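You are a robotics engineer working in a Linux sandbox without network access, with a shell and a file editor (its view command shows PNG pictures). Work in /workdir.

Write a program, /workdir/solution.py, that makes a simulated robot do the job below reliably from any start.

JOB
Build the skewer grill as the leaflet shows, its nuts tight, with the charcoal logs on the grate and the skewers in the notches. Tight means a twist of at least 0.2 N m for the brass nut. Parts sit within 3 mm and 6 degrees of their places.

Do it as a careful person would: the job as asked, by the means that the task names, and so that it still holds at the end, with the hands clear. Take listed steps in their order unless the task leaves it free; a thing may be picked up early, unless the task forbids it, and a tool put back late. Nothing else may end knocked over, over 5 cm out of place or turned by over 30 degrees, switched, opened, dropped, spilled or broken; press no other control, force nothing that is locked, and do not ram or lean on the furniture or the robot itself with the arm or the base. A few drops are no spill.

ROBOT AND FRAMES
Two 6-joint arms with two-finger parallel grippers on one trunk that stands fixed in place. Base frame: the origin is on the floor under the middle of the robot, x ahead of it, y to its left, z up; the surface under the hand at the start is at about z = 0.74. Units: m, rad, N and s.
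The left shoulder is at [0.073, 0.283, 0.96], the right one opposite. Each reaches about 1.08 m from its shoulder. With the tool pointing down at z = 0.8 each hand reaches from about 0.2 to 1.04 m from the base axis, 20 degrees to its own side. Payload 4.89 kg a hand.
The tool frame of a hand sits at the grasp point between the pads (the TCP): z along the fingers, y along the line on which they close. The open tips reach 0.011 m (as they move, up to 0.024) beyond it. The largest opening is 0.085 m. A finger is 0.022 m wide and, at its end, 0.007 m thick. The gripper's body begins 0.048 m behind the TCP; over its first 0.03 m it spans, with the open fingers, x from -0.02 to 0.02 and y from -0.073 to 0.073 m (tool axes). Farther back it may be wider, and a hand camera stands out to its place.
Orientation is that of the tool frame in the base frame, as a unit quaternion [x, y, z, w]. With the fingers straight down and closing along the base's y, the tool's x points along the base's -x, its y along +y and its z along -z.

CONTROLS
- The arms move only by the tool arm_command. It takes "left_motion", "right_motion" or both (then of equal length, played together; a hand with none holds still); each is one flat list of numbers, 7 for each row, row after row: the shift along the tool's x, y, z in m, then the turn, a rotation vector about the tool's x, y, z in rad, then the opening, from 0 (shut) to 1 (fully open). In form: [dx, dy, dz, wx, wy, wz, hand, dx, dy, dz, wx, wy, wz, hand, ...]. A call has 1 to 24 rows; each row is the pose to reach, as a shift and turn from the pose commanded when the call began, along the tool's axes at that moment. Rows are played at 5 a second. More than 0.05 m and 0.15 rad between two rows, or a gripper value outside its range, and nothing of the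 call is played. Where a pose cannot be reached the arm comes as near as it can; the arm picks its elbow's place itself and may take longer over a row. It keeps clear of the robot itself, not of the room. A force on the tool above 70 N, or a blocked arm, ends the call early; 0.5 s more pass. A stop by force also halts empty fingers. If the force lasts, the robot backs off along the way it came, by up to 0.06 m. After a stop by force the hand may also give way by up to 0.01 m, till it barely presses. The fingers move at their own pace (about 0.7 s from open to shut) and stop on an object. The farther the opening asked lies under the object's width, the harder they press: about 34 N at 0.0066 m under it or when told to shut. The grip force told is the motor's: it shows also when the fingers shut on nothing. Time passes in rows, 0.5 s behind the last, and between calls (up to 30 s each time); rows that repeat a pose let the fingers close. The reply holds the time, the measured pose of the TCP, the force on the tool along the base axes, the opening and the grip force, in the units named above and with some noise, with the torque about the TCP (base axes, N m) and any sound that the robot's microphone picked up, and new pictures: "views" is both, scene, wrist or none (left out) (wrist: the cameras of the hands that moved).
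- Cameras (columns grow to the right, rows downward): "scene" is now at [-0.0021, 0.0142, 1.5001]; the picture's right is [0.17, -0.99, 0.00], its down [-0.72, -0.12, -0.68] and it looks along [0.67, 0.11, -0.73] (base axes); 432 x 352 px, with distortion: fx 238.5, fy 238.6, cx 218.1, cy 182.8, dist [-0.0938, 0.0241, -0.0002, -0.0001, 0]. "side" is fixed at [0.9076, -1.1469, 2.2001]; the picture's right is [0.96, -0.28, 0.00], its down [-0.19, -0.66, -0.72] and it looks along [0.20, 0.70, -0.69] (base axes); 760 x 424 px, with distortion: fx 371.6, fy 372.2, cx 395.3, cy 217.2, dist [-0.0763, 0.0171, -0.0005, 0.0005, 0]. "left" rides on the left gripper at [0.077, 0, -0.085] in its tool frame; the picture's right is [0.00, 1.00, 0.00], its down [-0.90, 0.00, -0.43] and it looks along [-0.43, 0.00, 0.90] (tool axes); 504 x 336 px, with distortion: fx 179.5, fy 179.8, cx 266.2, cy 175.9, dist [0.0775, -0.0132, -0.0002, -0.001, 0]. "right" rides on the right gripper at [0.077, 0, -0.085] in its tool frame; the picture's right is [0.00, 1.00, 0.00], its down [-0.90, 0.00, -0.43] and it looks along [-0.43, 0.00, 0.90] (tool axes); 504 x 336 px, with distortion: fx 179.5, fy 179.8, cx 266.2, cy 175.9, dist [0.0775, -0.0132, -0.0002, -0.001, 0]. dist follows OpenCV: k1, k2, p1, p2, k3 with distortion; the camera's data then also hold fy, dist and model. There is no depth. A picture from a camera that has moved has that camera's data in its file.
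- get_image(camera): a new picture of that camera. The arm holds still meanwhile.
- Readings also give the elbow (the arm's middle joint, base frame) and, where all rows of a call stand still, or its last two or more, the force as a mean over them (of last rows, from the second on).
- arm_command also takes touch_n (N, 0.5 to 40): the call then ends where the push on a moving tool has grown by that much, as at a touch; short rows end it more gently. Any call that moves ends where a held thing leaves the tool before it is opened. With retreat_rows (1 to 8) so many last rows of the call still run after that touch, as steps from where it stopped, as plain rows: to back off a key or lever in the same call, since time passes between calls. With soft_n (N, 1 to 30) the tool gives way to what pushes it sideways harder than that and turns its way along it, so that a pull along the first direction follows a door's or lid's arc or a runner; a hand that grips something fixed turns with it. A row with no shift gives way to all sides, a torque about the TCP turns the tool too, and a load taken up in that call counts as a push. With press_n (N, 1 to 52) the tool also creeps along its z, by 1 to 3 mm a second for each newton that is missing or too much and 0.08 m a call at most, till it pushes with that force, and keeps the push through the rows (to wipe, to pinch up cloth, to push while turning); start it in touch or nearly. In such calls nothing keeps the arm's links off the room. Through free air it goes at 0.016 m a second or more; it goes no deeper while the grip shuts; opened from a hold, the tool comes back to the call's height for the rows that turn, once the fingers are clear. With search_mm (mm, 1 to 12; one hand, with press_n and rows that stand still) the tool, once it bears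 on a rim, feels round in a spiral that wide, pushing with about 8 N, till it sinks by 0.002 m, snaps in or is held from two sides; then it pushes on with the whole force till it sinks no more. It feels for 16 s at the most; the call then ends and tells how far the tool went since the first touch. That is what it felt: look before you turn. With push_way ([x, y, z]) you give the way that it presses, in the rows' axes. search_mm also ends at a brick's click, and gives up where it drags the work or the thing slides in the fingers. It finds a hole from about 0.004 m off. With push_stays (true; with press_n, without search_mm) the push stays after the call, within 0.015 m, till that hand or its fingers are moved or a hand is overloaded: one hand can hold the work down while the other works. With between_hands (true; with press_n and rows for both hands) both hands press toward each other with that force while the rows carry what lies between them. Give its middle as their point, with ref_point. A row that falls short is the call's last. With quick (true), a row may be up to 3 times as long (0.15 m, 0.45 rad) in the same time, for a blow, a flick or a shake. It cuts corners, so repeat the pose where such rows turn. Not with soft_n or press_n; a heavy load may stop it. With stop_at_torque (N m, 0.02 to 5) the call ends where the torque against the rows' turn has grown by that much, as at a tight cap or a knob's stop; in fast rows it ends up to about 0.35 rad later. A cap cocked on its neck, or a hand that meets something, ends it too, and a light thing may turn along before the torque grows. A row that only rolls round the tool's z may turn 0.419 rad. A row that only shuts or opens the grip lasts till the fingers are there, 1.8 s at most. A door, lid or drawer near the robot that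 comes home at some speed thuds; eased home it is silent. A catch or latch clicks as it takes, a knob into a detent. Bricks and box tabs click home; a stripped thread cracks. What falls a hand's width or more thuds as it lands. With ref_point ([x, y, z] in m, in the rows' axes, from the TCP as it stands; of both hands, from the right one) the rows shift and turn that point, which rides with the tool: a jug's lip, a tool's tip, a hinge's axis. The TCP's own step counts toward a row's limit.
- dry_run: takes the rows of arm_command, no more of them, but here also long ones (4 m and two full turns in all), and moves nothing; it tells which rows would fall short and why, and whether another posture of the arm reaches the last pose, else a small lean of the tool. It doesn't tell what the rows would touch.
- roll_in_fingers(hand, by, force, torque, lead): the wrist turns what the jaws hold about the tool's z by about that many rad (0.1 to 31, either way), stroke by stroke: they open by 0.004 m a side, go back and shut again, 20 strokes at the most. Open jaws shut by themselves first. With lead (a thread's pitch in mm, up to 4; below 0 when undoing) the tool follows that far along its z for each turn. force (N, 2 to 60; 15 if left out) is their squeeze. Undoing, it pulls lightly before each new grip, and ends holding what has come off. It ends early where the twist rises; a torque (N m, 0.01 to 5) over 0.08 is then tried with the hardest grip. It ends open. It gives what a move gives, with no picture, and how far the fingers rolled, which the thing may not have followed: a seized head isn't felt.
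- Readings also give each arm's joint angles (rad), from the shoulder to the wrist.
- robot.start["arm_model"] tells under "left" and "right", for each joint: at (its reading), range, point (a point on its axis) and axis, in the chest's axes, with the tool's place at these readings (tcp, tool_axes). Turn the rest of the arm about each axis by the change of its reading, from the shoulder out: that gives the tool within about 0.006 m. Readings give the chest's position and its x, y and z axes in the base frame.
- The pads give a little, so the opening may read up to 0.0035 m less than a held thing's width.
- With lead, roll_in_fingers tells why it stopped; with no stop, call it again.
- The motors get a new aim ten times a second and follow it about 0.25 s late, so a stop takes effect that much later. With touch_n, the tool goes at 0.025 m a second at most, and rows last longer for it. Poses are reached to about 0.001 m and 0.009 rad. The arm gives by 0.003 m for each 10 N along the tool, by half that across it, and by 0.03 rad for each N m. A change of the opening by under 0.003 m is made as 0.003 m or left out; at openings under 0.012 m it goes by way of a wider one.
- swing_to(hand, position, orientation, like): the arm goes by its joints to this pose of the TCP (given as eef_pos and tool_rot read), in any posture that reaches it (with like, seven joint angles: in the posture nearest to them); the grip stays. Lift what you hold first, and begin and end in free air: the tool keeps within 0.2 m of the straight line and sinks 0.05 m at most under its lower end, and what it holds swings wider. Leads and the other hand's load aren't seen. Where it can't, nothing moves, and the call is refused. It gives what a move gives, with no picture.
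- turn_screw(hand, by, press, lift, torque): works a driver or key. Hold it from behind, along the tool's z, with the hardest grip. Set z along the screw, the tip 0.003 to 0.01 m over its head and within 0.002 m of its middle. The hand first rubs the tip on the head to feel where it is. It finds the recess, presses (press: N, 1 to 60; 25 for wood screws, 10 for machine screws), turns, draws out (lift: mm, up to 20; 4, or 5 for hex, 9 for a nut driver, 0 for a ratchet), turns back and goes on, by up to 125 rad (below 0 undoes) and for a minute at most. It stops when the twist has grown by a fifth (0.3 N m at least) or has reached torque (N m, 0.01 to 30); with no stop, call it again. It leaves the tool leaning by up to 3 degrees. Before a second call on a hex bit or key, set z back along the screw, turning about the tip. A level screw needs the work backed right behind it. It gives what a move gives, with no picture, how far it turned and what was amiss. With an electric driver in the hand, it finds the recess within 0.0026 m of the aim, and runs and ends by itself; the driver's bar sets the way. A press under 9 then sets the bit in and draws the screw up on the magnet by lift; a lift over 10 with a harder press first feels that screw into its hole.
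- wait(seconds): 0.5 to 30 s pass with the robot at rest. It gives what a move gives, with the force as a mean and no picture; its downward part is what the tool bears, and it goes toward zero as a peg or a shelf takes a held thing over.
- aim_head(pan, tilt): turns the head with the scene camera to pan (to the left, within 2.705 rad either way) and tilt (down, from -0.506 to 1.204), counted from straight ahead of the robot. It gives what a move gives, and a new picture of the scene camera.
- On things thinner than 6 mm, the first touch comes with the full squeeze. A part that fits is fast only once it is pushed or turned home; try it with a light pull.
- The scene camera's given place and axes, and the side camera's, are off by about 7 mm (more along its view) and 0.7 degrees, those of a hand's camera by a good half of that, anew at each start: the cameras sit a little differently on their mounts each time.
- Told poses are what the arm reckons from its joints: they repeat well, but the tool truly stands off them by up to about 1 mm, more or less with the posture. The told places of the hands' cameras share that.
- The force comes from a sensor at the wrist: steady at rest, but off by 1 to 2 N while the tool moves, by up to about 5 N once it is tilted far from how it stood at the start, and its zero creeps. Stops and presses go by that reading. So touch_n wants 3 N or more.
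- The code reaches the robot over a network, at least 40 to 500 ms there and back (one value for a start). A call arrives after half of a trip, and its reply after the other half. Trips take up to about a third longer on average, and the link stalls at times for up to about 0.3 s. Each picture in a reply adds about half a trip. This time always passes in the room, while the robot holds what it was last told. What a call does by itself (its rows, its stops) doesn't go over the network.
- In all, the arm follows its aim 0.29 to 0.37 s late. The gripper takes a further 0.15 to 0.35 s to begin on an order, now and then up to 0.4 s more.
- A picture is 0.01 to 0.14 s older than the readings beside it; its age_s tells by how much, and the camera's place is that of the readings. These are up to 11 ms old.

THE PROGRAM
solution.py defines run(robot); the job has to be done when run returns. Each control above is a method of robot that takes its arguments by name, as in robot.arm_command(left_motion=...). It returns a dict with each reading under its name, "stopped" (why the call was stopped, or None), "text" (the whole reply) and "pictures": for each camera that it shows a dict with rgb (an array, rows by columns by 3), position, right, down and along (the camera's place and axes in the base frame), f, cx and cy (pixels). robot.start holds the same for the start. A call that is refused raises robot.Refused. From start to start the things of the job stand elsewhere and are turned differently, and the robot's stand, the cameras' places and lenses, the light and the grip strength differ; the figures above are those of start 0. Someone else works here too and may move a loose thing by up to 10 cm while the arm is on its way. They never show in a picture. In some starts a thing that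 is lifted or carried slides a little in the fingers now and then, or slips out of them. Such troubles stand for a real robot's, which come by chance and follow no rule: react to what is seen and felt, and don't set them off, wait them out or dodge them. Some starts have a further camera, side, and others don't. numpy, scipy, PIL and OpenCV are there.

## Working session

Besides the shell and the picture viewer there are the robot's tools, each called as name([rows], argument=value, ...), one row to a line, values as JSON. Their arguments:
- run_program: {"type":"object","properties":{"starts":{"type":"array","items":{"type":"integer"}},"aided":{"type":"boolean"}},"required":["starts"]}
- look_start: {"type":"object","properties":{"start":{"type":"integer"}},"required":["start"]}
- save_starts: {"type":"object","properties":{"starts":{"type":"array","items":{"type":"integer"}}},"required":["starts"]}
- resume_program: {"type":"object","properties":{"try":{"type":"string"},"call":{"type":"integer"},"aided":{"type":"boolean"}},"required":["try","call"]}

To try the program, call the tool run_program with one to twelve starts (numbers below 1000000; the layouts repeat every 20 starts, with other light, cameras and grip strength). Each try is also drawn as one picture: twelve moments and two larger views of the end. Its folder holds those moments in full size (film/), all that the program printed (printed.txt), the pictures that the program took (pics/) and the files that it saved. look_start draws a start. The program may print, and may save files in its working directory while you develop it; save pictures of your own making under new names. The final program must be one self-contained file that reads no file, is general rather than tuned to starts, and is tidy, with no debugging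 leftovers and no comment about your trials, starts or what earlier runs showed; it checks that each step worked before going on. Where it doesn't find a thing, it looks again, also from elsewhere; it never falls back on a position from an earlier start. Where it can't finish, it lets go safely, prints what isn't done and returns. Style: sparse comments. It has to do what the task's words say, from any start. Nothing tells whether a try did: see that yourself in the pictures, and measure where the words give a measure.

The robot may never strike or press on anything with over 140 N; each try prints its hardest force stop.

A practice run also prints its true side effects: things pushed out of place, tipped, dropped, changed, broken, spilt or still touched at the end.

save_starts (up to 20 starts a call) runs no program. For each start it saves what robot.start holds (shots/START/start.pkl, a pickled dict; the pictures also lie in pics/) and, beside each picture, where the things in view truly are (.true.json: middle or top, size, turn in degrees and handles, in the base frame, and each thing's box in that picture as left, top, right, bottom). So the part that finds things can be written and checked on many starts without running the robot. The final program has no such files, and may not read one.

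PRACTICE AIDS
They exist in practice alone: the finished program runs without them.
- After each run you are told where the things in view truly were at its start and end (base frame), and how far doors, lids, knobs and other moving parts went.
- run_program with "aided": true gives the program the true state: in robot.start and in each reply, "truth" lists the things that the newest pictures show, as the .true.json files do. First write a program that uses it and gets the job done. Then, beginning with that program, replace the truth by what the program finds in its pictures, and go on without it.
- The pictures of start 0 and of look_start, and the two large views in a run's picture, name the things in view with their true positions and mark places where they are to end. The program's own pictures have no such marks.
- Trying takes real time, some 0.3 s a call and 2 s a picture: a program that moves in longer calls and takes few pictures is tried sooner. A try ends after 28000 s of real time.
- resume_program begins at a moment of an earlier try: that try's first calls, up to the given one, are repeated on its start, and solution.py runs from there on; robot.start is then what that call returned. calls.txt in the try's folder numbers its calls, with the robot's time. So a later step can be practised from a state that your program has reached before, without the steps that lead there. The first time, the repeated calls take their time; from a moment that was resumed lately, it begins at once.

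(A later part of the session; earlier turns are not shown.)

```bash
cd /workdir && tail -c +28980 src/50_job.py; echo ------; cat dev/drops.py; echo -----; cat dev/noscrew.py; echo ----; cat dev/lib.py; echo ----; cat dev/footer.py; cat dev/ed.py; cat build.py
```

```text
ld(arm)

    def release(self, arm, opening=None):
        arm.held = None
        arm.move(grip=opening or arm.opening + 0.008)
        arm.move(pose(pad_axes(arm.T)[:3, 2] * max(0.05, CLEAR - arm.T[2, 3])) @ arm.T, step=0.02)

    def lay_down(self, arm, goal):
        tool = goal @ inv(arm.hold)
        self.travel(arm, raised(tool, 0.1))
        arm.feel(raised(tool, -0.015), 5)
        note('  laid', untwist(inv(goal) @ arm.held.T) * 1000)  #DBG
        self.release(arm)

    def put(self, arm, place, seat):
        part = arm.held
        entry, inside, _, _ = FITS[part.kind]

        def tool(height, trial=(0, 0, 0)):
            return self.frame.T @ seat @ pose((trial[0] * MM, trial[1] * MM, height), trial[2]) @ inv(arm.hold)

        def sight():
            self.sight_held(arm)
            self.sight_frame(arm)

        self.travel(arm, tool(max(entry + 0.015, (STUD + 15 - place[2]) * MM)), look=True)
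        sight()
        for trial in TRIALS:
            arm.move(tool(entry + 0.005), step=0.02, look=True)
            sight()
            arm.home_in(tool(entry + 0.003, trial))
            note('  off', self.misfit(part, place) * 1000, trial)  #DBG
            arm.feel(tool(-0.003, trial), 6)
            off = self.misfit(part, place)
            note('  in', arm.stopped, off * 1000, arm.force)  #DBG
            if off[2] < inside:
                break
        else:
            raise Trouble(f'the {part.kind} does not go into its place')
        if part.kind == 'nut':
            self.screw(arm)
        part.T = self.frame.T @ seat
        self.placed[part.kind, place] = part
        self.release(arm)

    def screw(self, arm):
        """Runs the nut down till the twist rises, which takes some six turns; else it is taken off again."""
        def turn(way, most, **options):
            rolled = 0
            for _ in range(5):
                rolled += abs(arm.roll(by=way * min(31, most + 1 - rolled), lead=way * 1.0, **options))
                note('  screw', arm.stopped, rolled, arm.T[2, 3] * 1000, arm.force, arm.opening * 1000)  #DBG
                if arm.stopped or rolled > most:
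                    break
            return rolled

        rolled = turn(1, 55, torque=TIGHT)
        if rolled > 25 and 'twist' in (arm.stopped or ''):
            return
        turn(-1, rolled + 12)
        if abs(arm.opening - 0.024) < 0.003:
            arm.move(grip=0)
        else:
            self.release(arm)
        raise Trouble('the nut did not run down its stud')

    # -------- the whole job

    def recover(self):
        """Frees the hand and looks at what has happened."""
        arm = self.active
        spot = arm.T[:2, 3]
        if arm.held:
            part = arm.held
            goal = self.resting_place(arm, part, inv(arm.hold), arm.opening)[1]
            if goal is None:
                raise Stuck(f'there is no room to set the {part.kind} down')
            self.lay_down(arm, goal)
            self.take_stock(*self.look_round(part.middle[:2]))
        self.search(spot)

    def build(self):
        self.survey()
        troubled = False
        for _ in range(STEPS):
            kind = self.next_kind()
            try:
                if troubled:
                    self.recover()
                    troubled = False
                elif kind is None:
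                    return
                elif not self.placed and self.pull_needed() is not None and not any(map(self.on_frame, self.loose)):
                    self.draw_frame_near(self.pull_needed())
                elif self.missing(kind) == len(self.open_places(kind)):
                    self.search(self.frame.T[:2, 3])
                    if self.missing(kind) == len(self.open_places(kind)) > 0:
                        raise Stuck(f'a {kind} cannot be found')
                else:
                    self.fetch(kind)
                    if not self.open_places(kind):
                        self.take_stock(*self.look_round(self.frame.T[:2, 3]))
            except (Trouble, self.robot.Refused) as trouble:
                note('TROUBLE', trouble, self.active.T[:3, 3] * 1000)  #DBG
                troubled = True

    def finish(self):
        for arm in sorted(self.arms, key=lambda a: a is not self.active):
            if arm.held:
                arm.feel(raised(arm.T, TABLE - 0.01 - arm.held.shape.lowest(arm.held.T)), 5)
                self.release(arm)
            self.park(arm)


def run(robot):
    job = Job(robot)
    try:
        job.build()
    except (Stuck, Trouble, robot.Refused) as reason:
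        print(f'Stopped: {reason}.')
    try:
        job.finish()
    except (Trouble, robot.Refused) as reason:
        print(f'The arms are not parked: {reason}.')
    left = [f'{len(job.open_places(kind))} x {kind}' for kind in PLACES if job.open_places(kind)]
    print('Not in place: ' + ', '.join(left) + '.' if left else 'The grill is built.')
------

import random as _random
STEPS = 140
DROP = {'grate': 0.3, 'log': 0.15, 'long brick': 0.12, 'short brick': 0.15, 'rail': 0.25, 'nut': 0.15, 'skewer': 0.15}
_rng, _put = _random.Random(), Job.put
def _put2(self, arm, place, seat):
    part = arm.held
    if _rng.random() < DROP[part.kind]:
        goal = self.frame.T @ seat @ pose((0, 0, max(FITS[part.kind].entry + 0.015, (STUD + 15 - place[2]) * MM))) @ inv(arm.hold)
        for other in self.arms:
            if other is not arm: self.park(other)
        poses = arm.path(self.route(arm, goal)); k = _rng.randrange(1, len(poses) + 1)
        play({arm: poses[:k]})
        note('DROP', part.kind, part.middle * 1000, k, len(poses))
        arm.held = None; arm.grip = min(STROKE, arm.opening + 0.006)
        play({arm: poses[k:k + 3] or poses[-1:]})
        arm.move(grip=0)
        raise Trouble('dropped on purpose')
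    _put(self, arm, place, seat)
Job.put = _put2
-----

Job.screw = lambda self, arm: None
----
import sys,glob,time
sys.path.insert(0,'/workdir/dev')
exec(''.join(open(f).read() for f in sorted(glob.glob('/workdir/src/[0-9]*.py'))))
from data import *
def tool_of(rep,side):
    T=pose(rep[side+'_eef_pos']); T[:3,:3]=Rotation.from_quat(rep[side+'_tool_rot']).as_matrix(); return T
def views_of(L,tags,cams):
    out=[]
    for tag,rep in L:
        if tag in tags:
            for s in ('left','right'):
                if s in rep.get('pictures',{}):
                    v=View(cams[s],rep['pictures'][s],tool_of(rep,s),rep[s+'_opening']); v.side=s; v.tag=tag; out.append(v)
    return out
def true_things(L):
    out=[]
    for t in truth(L):
        k=KIND[t['name']]; c=t['centre']; y=np.radians(t['yaw'])
        if k in('log','skewer'): y+=np.pi/2
        out.append(Thing(k,pose((c[0],c[1],TABLE+(0.019 if k=='skewer' else 0)),y)))
    return out
def draw(v,things,k=3,crop=None,mask=False,gamma=0.7,meas=False):
    im=((v.rgb[:,:,::-1]/255.)**gamma*255).astype(np.uint8)
    if mask: im[v.free==0]//=2
    im=cv2.resize(im,None,fx=k,fy=k,interpolation=cv2.INTER_CUBIC)
    g=gradient_of(v)
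    for t in things:
        e=Edges(t,v,g,things)
        if not len(e.points): continue
        uv=v.project(apply(t.T,e.points))
        for p,r in zip(uv,e.rim):
            x,y=((p+0.5)*k-0.5).round().astype(int)
            if 0<=y<im.shape[0] and 0<=x<im.shape[1]: im[y:y+1+(k>3),x:x+1+(k>3)]=(0,0,255) if r else (0,255,0)
    if crop is not None: im=im[int(crop[1]*k):int(crop[3]*k),int(crop[0]*k):int(crop[2]*k)]
    return im
def tile(ims,cols,out='a.png'):
    H=max(i.shape[0] for i in ims);W=max(i.shape[1] for i in ims)
    ims=[cv2.copyMakeBorder(i,0,H-i.shape[0]+2,0,W-i.shape[1]+2,0) for i in ims]
    while len(ims)%cols: ims.append(np.zeros_like(ims[0]))
    cv2.imwrite('/workdir/view/'+out,np.vstack([np.hstack(ims[i:i+cols]) for i in range(0,len(ims),cols)]))
np.set_printoptions(precision=2,suppress=True,linewidth=170)
def unpack(s):
    c=Camera(); c.error=s[2]; return View(c,s[1],s[3],s[4]),Thing(*s[5]),[Thing(*t[:2]) for t in s[6]]
import replay as RP, pickle, os
def cams_of(run,ncal=23):
    f=f'/workdir/dev/cache_{run}.pkl'
    if not os.path.exists(f):
        G,job=RP.replay(run,ncal,'/workdir/solution.py')
        pickle.dump(({a.side:(a.camera.mount,a.camera.error,a.camera.blue) for a in job.arms},[(t.kind,t.T) for t in job.scene()]),open(f,'wb'))
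    d,sc=pickle.load(open(f,'rb')); cams={}
    for s,(m,e,b) in d.items(): cams[s]=Camera(m); cams[s].error=e; cams[s].blue=b
    return cams,[Thing(*t[:2]) for t in sc]
def view_at(run,n,cams,_c={}):
    if run not in _c: _c[run]=RP.load(run)[1]
    r=RP.filled(_c[run][n-1][2]); s=[s for s in('left','right') if s in r['pictures']][0]
    v=View(cams[s],r['pictures'][s],tool_of(r,s),r[s+'_opening']); v.reply=r; return v
LOG=[]
def note(*a): LOG.append(a)
COL={'frame':(60,60,60),'leaflet':(200,200,200),'board':(230,230,230),'grate':(120,120,120),'log':(0,0,0),'long brick':(120,180,210),'short brick':(60,60,200),'rail':(160,160,160),'nut':(0,200,255),'skewer':(50,120,220)}
def plan(job,k=600,label=''):
    im=np.full((int(0.95*k),int(1.5*k),3),255,np.uint8); px=lambda p:np.stack([(0.8-p[...,1])*k,(1.25-p[...,0])*k],-1).astype(np.int32)
    cv2.fillPoly(im,[px(job.table)],(240,210,180))
    for t in job.scene():
        if t.kind=='skewer':
            for s in t.shape.solids: cv2.fillConvexPoly(im,cv2.convexHull(px(apply(t.T,s))),COL[t.kind])
        else: cv2.fillPoly(im,[px(t.footprint())],COL[t.kind])
    for a in job.arms: cv2.circle(im,tuple(px(a.base[:2]).tolist()),int(0.945*k),(0,150,0))
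    cv2.putText(im,label,(5,20),0,0.7,(0,0,0),2)
    return im
class Snap:
    """State at call n of a run (needs snap.py): .view .things .frame .held .placed .loose"""
    _c={}
    def __init__(s,run,n,when='before',side=None):
        old=os.path.exists(f'/workdir/runs/{run}/snaps.pkl')
        if run not in s._c: s._c[run]=(RP.load(run)[1],pickle.load(open(f'/workdir/runs/{run}/'+('snaps' if old else 'states')+'.pkl','rb')))
        calls,snaps=s._c[run]; st=s.st=(snaps[n].get(when) or snaps[n]['before']) if old else snaps[n-1 if when=='before' or n not in snaps else n]
        r=s.reply=RP.filled(calls[n-1][2]); s.cams={}
        for k,(m,e,b) in st['cams'].items(): s.cams[k]=Camera(m); s.cams[k].error=e; s.cams[k].blue=b
        s.views=[View(s.cams[k],r['pictures'][k],tool_of(r,k),r[k+'_opening']) for k in('left','right') if k in r['pictures']]
        s.view=s.views[0] if s.views else None
        s.fixtures={k:Thing(*t[:2]) for k,t in st['fixtures'].items()}; s.frame=s.fixtures.get('frame')
        s.loose=[Thing(*t[:2]) for t in st['loose']]; s.placed={k:Thing(*t[:2]) for k,t in st['placed'].items()}
        s.held=next((Thing(*t[:2]) for t,h in st['held'].values()),None)
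        for k,(t,h) in st['held'].items(): s.held.T=tool_of(r,k)@h; s.hold=h
        s.things=[*s.fixtures.values(),*s.loose,*s.placed.values()]+[s.held]*(s.held is not None)
def raw(v,k=2,crop=None,gamma=0.7): return draw(v,[],k,crop,gamma=gamma)
def job_at(run,n,when='before'):
    """A Job in the state of call n, with the active arm reading that call's reply (no robot behind it)."""
    s=Snap(run,n,when)
    class R: pass
    R.start=RP.filled(RP.load(run)[0]) if run not in job_at.st else job_at.st[run]; job_at.st[run]=R.start
    j=Job(R); j.fixtures,j.loose,j.placed,j.table=s.fixtures,s.loose,s.placed,s.st['table']; j.frame_began=s.st.get('frame_began',s.frame.T[:3,3])
    for a in j.arms:
        a.camera=s.cams[a.side]; a.read(s.reply)
        if a.side in s.st['held']: a.held,a.hold=s.held,s.hold
        if a.side==s.st['active']: j.active=a
    return j
job_at.st={}
def views_at(run,ns,cams):
    out=[]
    for n in ns:
        for v in Snap(run,n).views: v.camera=next(c for c in cams if np.allclose(c.mount,v.camera.mount,atol=1e-9)) if not isinstance(cams,dict) else v.camera; out.append(v)
    return out
def show_log():
    for a in LOG: print(' '.join('%.3g' % x if isinstance(x, (float, np.floating)) else ' '.join('%.1f' % y for y in x).join('[]') if isinstance(x, np.ndarray) and x.ndim == 1 else str(x) for x in a)[:230])
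    LOG.clear()
----


# ======== development harness (not in the final program)
import pickle, time, traceback
np.set_printoptions(precision=2, suppress=True, linewidth=200)
NOTES, CALLS = [], []
def note(*a):
    s = '%d ' % len(CALLS) + ' '.join('%.3g' % x if isinstance(x, (float, np.floating)) else ' '.join('%.1f' % y for y in x).join('[]') if isinstance(x, np.ndarray) and x.ndim == 1 else str(x) for x in a)
    NOTES.append(s.replace("the force on the tool changed by as much as was asked; the commanded pose now lies on the row's line, as far along as the tool got", 'TOUCH').replace('stopped in row', 'row'))
def extra(reply):
    known = ('t:', 'left_', 'right_', 'left joints', 'right joints', 'chest', 'head pan')
    return ' / '.join(l for l in reply['text'].split('\n') if not l.startswith(known))[:400]
def slim(r):
    r = dict(r)
    if r.get('pictures'): r['pictures'] = {c: {k: v for k, v in p.items() if k != 'rgb'} for c, p in r['pictures'].items() if c in ('left', 'right')}
    return r
JOBS, SNAPS = [], {}
_init = Job.__init__
def _init2(s, *a): JOBS.append(s); _init(s, *a)
Job.__init__ = _init2
def state(job):
    f = lambda t: (t.kind, t.T.copy())
    return dict(fixtures={k: f(t) for k, t in job.fixtures.items()}, loose=[f(t) for t in job.loose], placed={k: f(t) for k, t in job.placed.items()},
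        held={a.side: (f(a.held), a.hold.copy()) for a in job.arms if a.held}, cams={a.side: (a.camera.mount, a.camera.error.copy(), a.camera.blue) for a in job.arms},
        table=job.table, active=job.active.side, frame_began=job.frame_began, failures=list(job.failures))
class Logged:
    def __init__(s, robot): s.r, s.start, s.Refused = robot, robot.start, robot.Refused
    def __getattr__(s, name):
        def call(**kw):
            if JOBS: SNAPS[len(CALLS)] = state(JOBS[0])
            try: rep = getattr(s.r, name)(**kw)
            except s.Refused as e:
                CALLS.append((name, kw, str(e))); note('REFUSED', name, e); raise
            CALLS.append((name, kw, slim(rep)))
            x = extra(rep)
            if any(w in x for w in ('sound', 'short', 'reach', 'left the')): note('TEXT', x)
            return rep
        return call
_run = run
def run(robot):
    try: _run(Logged(robot))
    except Exception: note(traceback.format_exc()); print(traceback.format_exc()[-120:])
    finally:
        open('notes.txt', 'w').write('\n'.join(NOTES) + '\n')
        if 'REPLAY' not in globals(): pickle.dump((slim(robot.start), CALLS), open('log.pkl', 'wb')); pickle.dump(SNAPS, open('states.pkl', 'wb'))
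def sub(f,a,b,n=1):
    f='/workdir/src/'+{10:'10_shapes',20:'20_views',30:'30_find',35:'35_hunt',45:'45_grips',40:'40_arm',50:'50_job'}[f]+'.py'
    s=open(f).read(); assert s.count(a)>=1,(f,a); assert n==0 or s.count(a)==1,('many',a); open(f,'w').write(s.replace(a,b))
def between(f,a,b,new):
    """Replaces from the start of a up to the start of b (None: the end)."""
    f='/workdir/src/'+{10:'10_shapes',20:'20_views',30:'30_find',35:'35_hunt',45:'45_grips',40:'40_arm',50:'50_job'}[f]+'.py'
    s=open(f).read(); assert s.count(a)==1,(s.count(a),a); i=s.index(a); j=len(s) if b is None else s.index(b,i+1)
    open(f,'w').write(s[:i]+new+s[j:])
import glob,sys
s=''.join(open(f).read() for f in sorted(glob.glob('/workdir/src/[0-9]*.py')))
if 'final' in sys.argv: s=''.join(l for l in s.splitlines(True) if '#DBG' not in l)
else: s+=open('/workdir/dev/footer.py').read()
for f in sys.argv[1:]:
    if f.endswith('.py'): s+=open(f).read()
open('/workdir/solution.py','w').write(s)
```

View /workdir/start0/pics/000_scene.png

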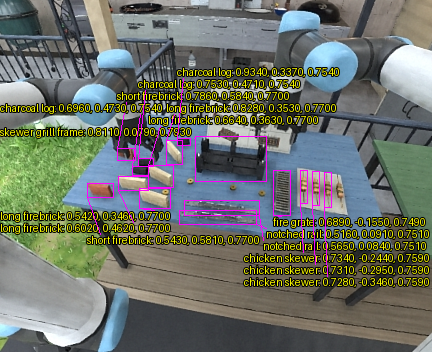

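```bash
cd /workdir && ls runs | tail -8 && grep -n "skewer" runs/011_start2/notes.txt | tail -42 | cut -c1-170; tail -30 runs/011_start2/printed.txt; ls runs/011_start2
```

```text
010_start7
010_start9
011_start11
011_start14
011_start16
011_start2
011_start5
011_start8
9:10     confirmed [('skewer', 698, -410, 759, 0.73), ('skewer', 656, -502, 759, 0.72), ('skewer', 677, -455, 759, 0.74), ('skewer', 636, -549, 759, 0.74), ('skewer', 645
50:52     stays skewer [-0.5 -0.0 -0.0 0.0 -0.0 -6.3] 0.747
51:52     stays skewer [-0.0 -0.5 -0.0 -0.0 0.0 -7.5] 0.746
398:351 choose skewer [636.1 -548.3] (-69, 0) 1.46 right lean 0 gcost 0.48 open 34 roll 0
411:366 choose skewer [657.0 -502.1] (-23, 0) 1.17 right lean 0 gcost 0.48 open 34 roll 0
424:378 choose skewer [698.2 -409.8] (69, 0) 1.18 right lean 0 gcost 0.48 open 34 roll 0
437:390 choose skewer [677.2 -456.2] (23, 0) 1.19 right lean 0 gcost 0.48 open 34 roll 0
444:397 DROP skewer [711.9 -37.9 885.8] 15 16
447:402     hunt skewer [708.7 -37.6 845.0] up [-0.0 -0.0 100.0] yaw 0.557 1.73 0.806 0.788
448:402     hunt skewer [708.7 -37.6 845.0] up [-0.0 -0.0 100.0] yaw 0.557 1.73 0.806 0.787
449:402     hunt skewer [708.7 -37.6 845.0] up [-0.0 -0.0 100.0] yaw 0.558 1.73 0.806 0.787
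451:402     stays skewer [0.0 -0.0 -0.0 -0.0 0.0 -0.0] 0.804
452:402   sits skewer (-69, 0) [0.5 -0.8 0.1 0.0 0.7 -4.6] 0.814
453:402   sits skewer (-23, 0) [0.0 -0.5 0.1 -0.0 0.4 -0.7] 0.814
454:402   sits skewer (69, 0) [-1.3 0.1 0.3 -0.0 -0.1 5.8] 0.843
455:402 choose skewer [708.7 -37.6] (23, 0) 1.25 right lean 0 gcost 0.48 open 34 roll 0
469:419   sits skewer (-69, 0) [0.1 -0.3 0.1 -0.0 -0.4 2.1] 0.857
470:419   sits skewer (-23, 0) [-0.3 -0.2 0.1 0.0 0.1 -0.2] 0.87
471:419   sits skewer (69, 0) [-1.9 0.0 0.1 -0.0 -1.1 9.1] 0.858
472:419   sits skewer (23, 0) [-0.2 0.1 0.2 -0.0 -0.6 -0.3] 0.887
The grill is built.
calls.txt
film
film.png
log.pkl
notes.txt
pics
printed.txt
solution.py
states.pkl
```

```bash
cd /workdir && sed -n 395,472p runs/011_start2/notes.txt | cut -c1-170 | grep -v "frame \[\|held \[-\?0\.[0-3] -\?0\.[0-3]" ; grep -l "slipped" runs/*/notes.txt | while read f; do grep -H "skewer has slipped" $f; done
```

```text
351   sits log (0, 0) [1.1 0.2 0.0 0.1 -0.0 5.8] 0.911
351   sits log (-70.5, 0) [0.4 -0.1 0.0 0.0 0.1 4.4] 0.89
351   sits log (70.5, 0) [0.2 0.1 -0.0 0.0 -0.2 -8.4] 0.848
351 choose skewer [636.1 -548.3] (-69, 0) 1.46 right lean 0 gcost 0.48 open 34 roll 0
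353   part [0.3 -0.2 0.0 0.0 -0.0 -0.5] 0.877
354   part [-0.0 1.0 0.0 0.0 -0.0 -13.4] 0.768
356   part [-0.7 -0.2 0.0 0.0 -0.0 5.1] 0.762
357   shut 3.6 [0.4 -0.1 0.9] [-0.1 -0.1 -0.4 6.7 2.6 -1.1]
357   gripped [0.4 0.1 -0.0 0.0 -0.0 0.6]
363   off [-0.0 -0.2 12.1 -0.0 -0.6 -3.3] (0, 0, 0)
364   in None [0.2 0.3 -0.4 0.0 -0.7 -1.3] [-1.6 -0.3 3.6]
366 choose skewer [657.0 -502.1] (-23, 0) 1.17 right lean 0 gcost 0.48 open 34 roll 0
367   part [-0.5 0.2 -0.0 -0.0 0.0 -14.8] 0.961
368   part [-0.2 0.1 -0.0 -0.0 -0.0 -3.0] 0.707
370   part [-0.3 0.3 0.0 -0.0 -0.0 -2.3] 0.762
371   shut 3.2 [0.2 0.9 0.5] [-0.7 -0.1 0.2 1.9 -0.4 -1.9]
371   gripped [-0.2 -0.2 -0.0 0.0 -0.0 5.1]
375   off [0.2 -0.3 12.9 0.0 -2.0 -0.8] (0, 0, 0)
376   in None [-0.7 -0.1 -0.4 0.0 -0.0 -0.8] [-0.1 -0.7 5.7]
378 choose skewer [698.2 -409.8] (69, 0) 1.18 right lean 0 gcost 0.48 open 34 roll 0
379   part [0.9 1.0 0.0 0.0 -0.0 2.4] 0.829
380   part [1.4 0.0 -0.0 0.0 0.0 5.5] 0.862
382   part [0.7 0.1 0.0 0.0 -0.0 -2.9] 0.809
383   shut 3.6 [-0.4 -0.5 0.2] [1.4 -0.6 0.1 3.9 -0.8 -5.8]
383   gripped [-1.9 0.1 -0.0 0.0 0.0 -1.0]
387   off [0.3 -0.3 13.5 0.0 0.8 -1.5] (0, 0, 0)
388   in row 5 (right hand): TOUCH [-0.4 0.5 -0.1 -0.0 -5.2 6.5] [0.1 0.5 2.2]
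390 choose skewer [677.2 -456.2] (23, 0) 1.19 right lean 0 gcost 0.48 open 34 roll 0
391   part [1.1 1.0 -0.0 0.0 0.0 10.8] 0.88
392   part [1.2 -0.3 0.0 0.0 0.0 -6.0] 0.819
394   part [-0.9 -0.6 0.0 0.0 0.0 -9.0] 0.786
395   shut 3.2 [-0.4 0.8 1.1] [-1.0 -0.8 -0.0 -2.4 -1.6 -10.5]
395   gripped [-0.4 0.0 -0.0 -0.0 0.0 0.2]
397 DROP skewer [711.9 -37.9 885.8] 15 16
399 TROUBLE dropped on purpose [631.9 -36.8 891.0]
402     hunt skewer [708.7 -37.6 845.0] up [-0.0 -0.0 100.0] yaw 0.557 1.73 0.806 0.788
402     hunt skewer [708.7 -37.6 845.0] up [-0.0 -0.0 100.0] yaw 0.557 1.73 0.806 0.787
402     hunt skewer [708.7 -37.6 845.0] up [-0.0 -0.0 100.0] yaw 0.558 1.73 0.806 0.787
402     point 0.319 0.684 3 3
402     stays skewer [0.0 -0.0 -0.0 -0.0 0.0 -0.0] 0.804
402   sits skewer (-69, 0) [0.5 -0.8 0.1 0.0 0.7 -4.6] 0.814
402   sits skewer (-23, 0) [0.0 -0.5 0.1 -0.0 0.4 -0.7] 0.814
402   sits skewer (69, 0) [-1.3 0.1 0.3 -0.0 -0.1 5.8] 0.843
402 choose skewer [708.7 -37.6] (23, 0) 1.25 right lean 0 gcost 0.48 open 34 roll 0
403   part [-0.4 -0.7 -0.0 0.0 0.0 -7.1] 0.87
404   part [0.2 0.2 -0.0 0.0 0.0 -1.4] 0.872
406   part [1.5 0.3 -0.0 -0.0 -0.0 2.2] 0.882
407   shut 3.2 [-0.3 0.5 1.0] [1.6 0.1 0.2 -8.0 -2.0 1.4]
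407   gripped [0.3 0.0 0.0 0.0 -0.0 -0.2]
413   off [-0.3 0.1 12.9 -0.0 0.0 1.3] (0, 0, 0)
414   in row 5 (right hand): TOUCH [0.0 0.0 2.8 0.0 -2.0 1.3] [0.4 0.4 0.9]
419   sits skewer (-69, 0) [0.1 -0.3 0.1 -0.0 -0.4 2.1] 0.857
419   sits skewer (-23, 0) [-0.3 -0.2 0.1 0.0 0.1 -0.2] 0.87
419   sits skewer (69, 0) [-1.9 0.0 0.1 -0.0 -1.1 9.1] 0.858
419   sits skewer (23, 0) [-0.2 0.1 0.2 -0.0 -0.6 -0.3] 0.887
```

```bash
cd /workdir && cat dev/slips.py | head -40; export OMP_NUM_THREADS=1 OPENBLAS_NUM_THREADS=1; grep -h "DROP skewer" runs/*/notes.txt
```

```text
import glob,pickle,sys,numpy as np,os,re
import replay as RP
for d in sorted(glob.glob('/workdir/runs/0*')):
    run=os.path.basename(d)
    if int(run[:3])<int(sys.argv[1]) or not os.path.exists(d+'/notes.txt'): continue
    calls=pickle.load(open(d+'/log.pkl','rb'))[1]; L=open(d+'/notes.txt').read().split('\n')
    shut=None; lifts=0
    for l in L:
        w=l.split()
        if len(w)<2: continue
        if w[1] in('choose','shift'): kind=w[2]
        if w[1]=='shut': shut=int(w[0]); lifts+=1
        m=re.match(r'\d+ +held \[(.*?)\]',l)
        slid=m and (abs(np.array(m[1].split(),float))>[1.5,1.5,1.5,40,40,40]).any()
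        if 'TEXT' in l and 'left the tool' in l or slid:
            n=int(w[0]); r=calls[n-1][2]; side='left' if 'left_motion' in calls[n-1][1] else 'right'
            p0=np.array(calls[shut-1][2][side+'_eef_pos']); p=np.array(r[side+'_eef_pos'])
            print(run,n,kind,'call+%d'%(n-shut),'t=%.1f..%.1f'%(calls[n-2][2]['t']-calls[shut-1][2]['t'],r['t']-calls[shut-1][2]['t']),'dxy %.0f dz %.0f'%(np.linalg.norm((p-p0)[:2])*1000,(p-p0)[2]*1000),m[1] if slid else 'OUT')
    print('   ',run,lifts,'lifts')
373 DROP skewer [807.7 -340.4 886.6] 5 18
419 DROP skewer [805.1 152.8 892.5] 3 6
449 DROP skewer [810.0 158.3 872.3] 3 3
397 DROP skewer [711.9 -37.9 885.8] 15 16
```

```bash
cd /workdir/dev && export OMP_NUM_THREADS=1 OPENBLAS_NUM_THREADS=1; python3 slips.py 7 2>&1 | cut -c1-150; grep -H "DROP skewer" ../runs/*/notes.txt; grep -A8 "DROP skewer" ../runs/011_start16/notes.txt | cut -c1-140
```

```text
Traceback (most recent call last):
  File "/workdir/dev/slips.py", line 6, in <module>
    calls=pickle.load(open(d+'/log.pkl','rb'))[1]; L=open(d+'/notes.txt').read().split('\n')
                      ~~~~^^^^^^^^^^^^^^^^^^^
FileNotFoundError: [Errno 2] No such file or directory: '/workdir/runs/007_start0/log.pkl'
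../runs/011_start16/notes.txt:373 DROP skewer [807.7 -340.4 886.6] 5 18
../runs/011_start16/notes.txt:419 DROP skewer [805.1 152.8 892.5] 3 6
../runs/011_start16/notes.txt:449 DROP skewer [810.0 158.3 872.3] 3 3
../runs/011_start2/notes.txt:397 DROP skewer [711.9 -37.9 885.8] 15 16
373 DROP skewer [807.7 -340.4 886.6] 5 18
375 TROUBLE dropped on purpose [729.9 -214.7 904.4]
378     stays board [1.2 0.6 0.0 0.0 0.0 -3.1] 0.65
378     hunt skewer [932.3 46.1 845.0] up [-0.0 -0.0 100.0] yaw -119 0.0627 0 -0.0142
378     hunt skewer [918.3 15.7 845.0] up [-0.0 -0.0 100.0] yaw 57.6 0.0282 0.0643 -0.0651
378     hunt skewer [907.4 28.5 854.7] up [-10.8 4.3 99.3] yaw 68 -0.029 0 -0.00967
378     stays skewer [-0.9 0.6 -0.0 -0.0 -0.0 -13.0] 0.676
382   frame [-0.2 1.0 -0.0 -0.0 -0.0 0.6] 0.821
382     hunt skewer [847.5 -92.5 1007.2] up [0.0 0.0 100.0] yaw 110 -0.45 0 0
--
419 DROP skewer [805.1 152.8 892.5] 3 6
421 TROUBLE dropped on purpose [730.2 158.9 890.4]
424   frame [0.2 -0.1 0.0 0.0 -0.0 -1.1] 0.798
424     hunt skewer [804.5 160.0 845.0] up [0.0 -0.0 100.0] yaw 179 2.03 0.812 1.05
424     hunt skewer [804.5 160.0 845.0] up [0.0 -0.0 100.0] yaw 179 2.03 0.812 1.05
424     hunt skewer [804.5 160.0 845.0] up [0.0 -0.0 100.0] yaw 179 2.03 0.812 1.05
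424     point 0.747 0.337 3 3
424     stays skewer [0.1 0.0 -0.0 0.0 0.0 0.4] 0.845
424   sits skewer (-69, 0) [-0.0 -1.5 0.0 -0.0 0.1 -5.7] 0.866
--
449 DROP skewer [810.0 158.3 872.3] 3 3
451 TROUBLE dropped on purpose [888.2 159.2 892.3]
454   frame [-0.1 -0.1 0.1 -0.0 -0.0 1.1] 0.758
454     hunt skewer [809.2 158.7 845.0] up [0.0 -0.0 100.0] yaw -180 2.21 0.898 1.16
454     hunt skewer [809.1 158.7 845.0] up [0.0 -0.0 100.0] yaw -180 2.21 0.892 1.16
454     hunt skewer [809.1 158.7 845.0] up [0.0 -0.0 100.0] yaw -180 2.2 0.888 1.16
454     point 0.602 0.447 2 3
454   sits skewer (-69, 0) [0.0 -1.2 0.0 -0.0 0.2 -8.4] 0.834
454   sits skewer (-23, 0) [-0.1 0.7 0.2 0.0 -0.5 -8.6] 0.843
```

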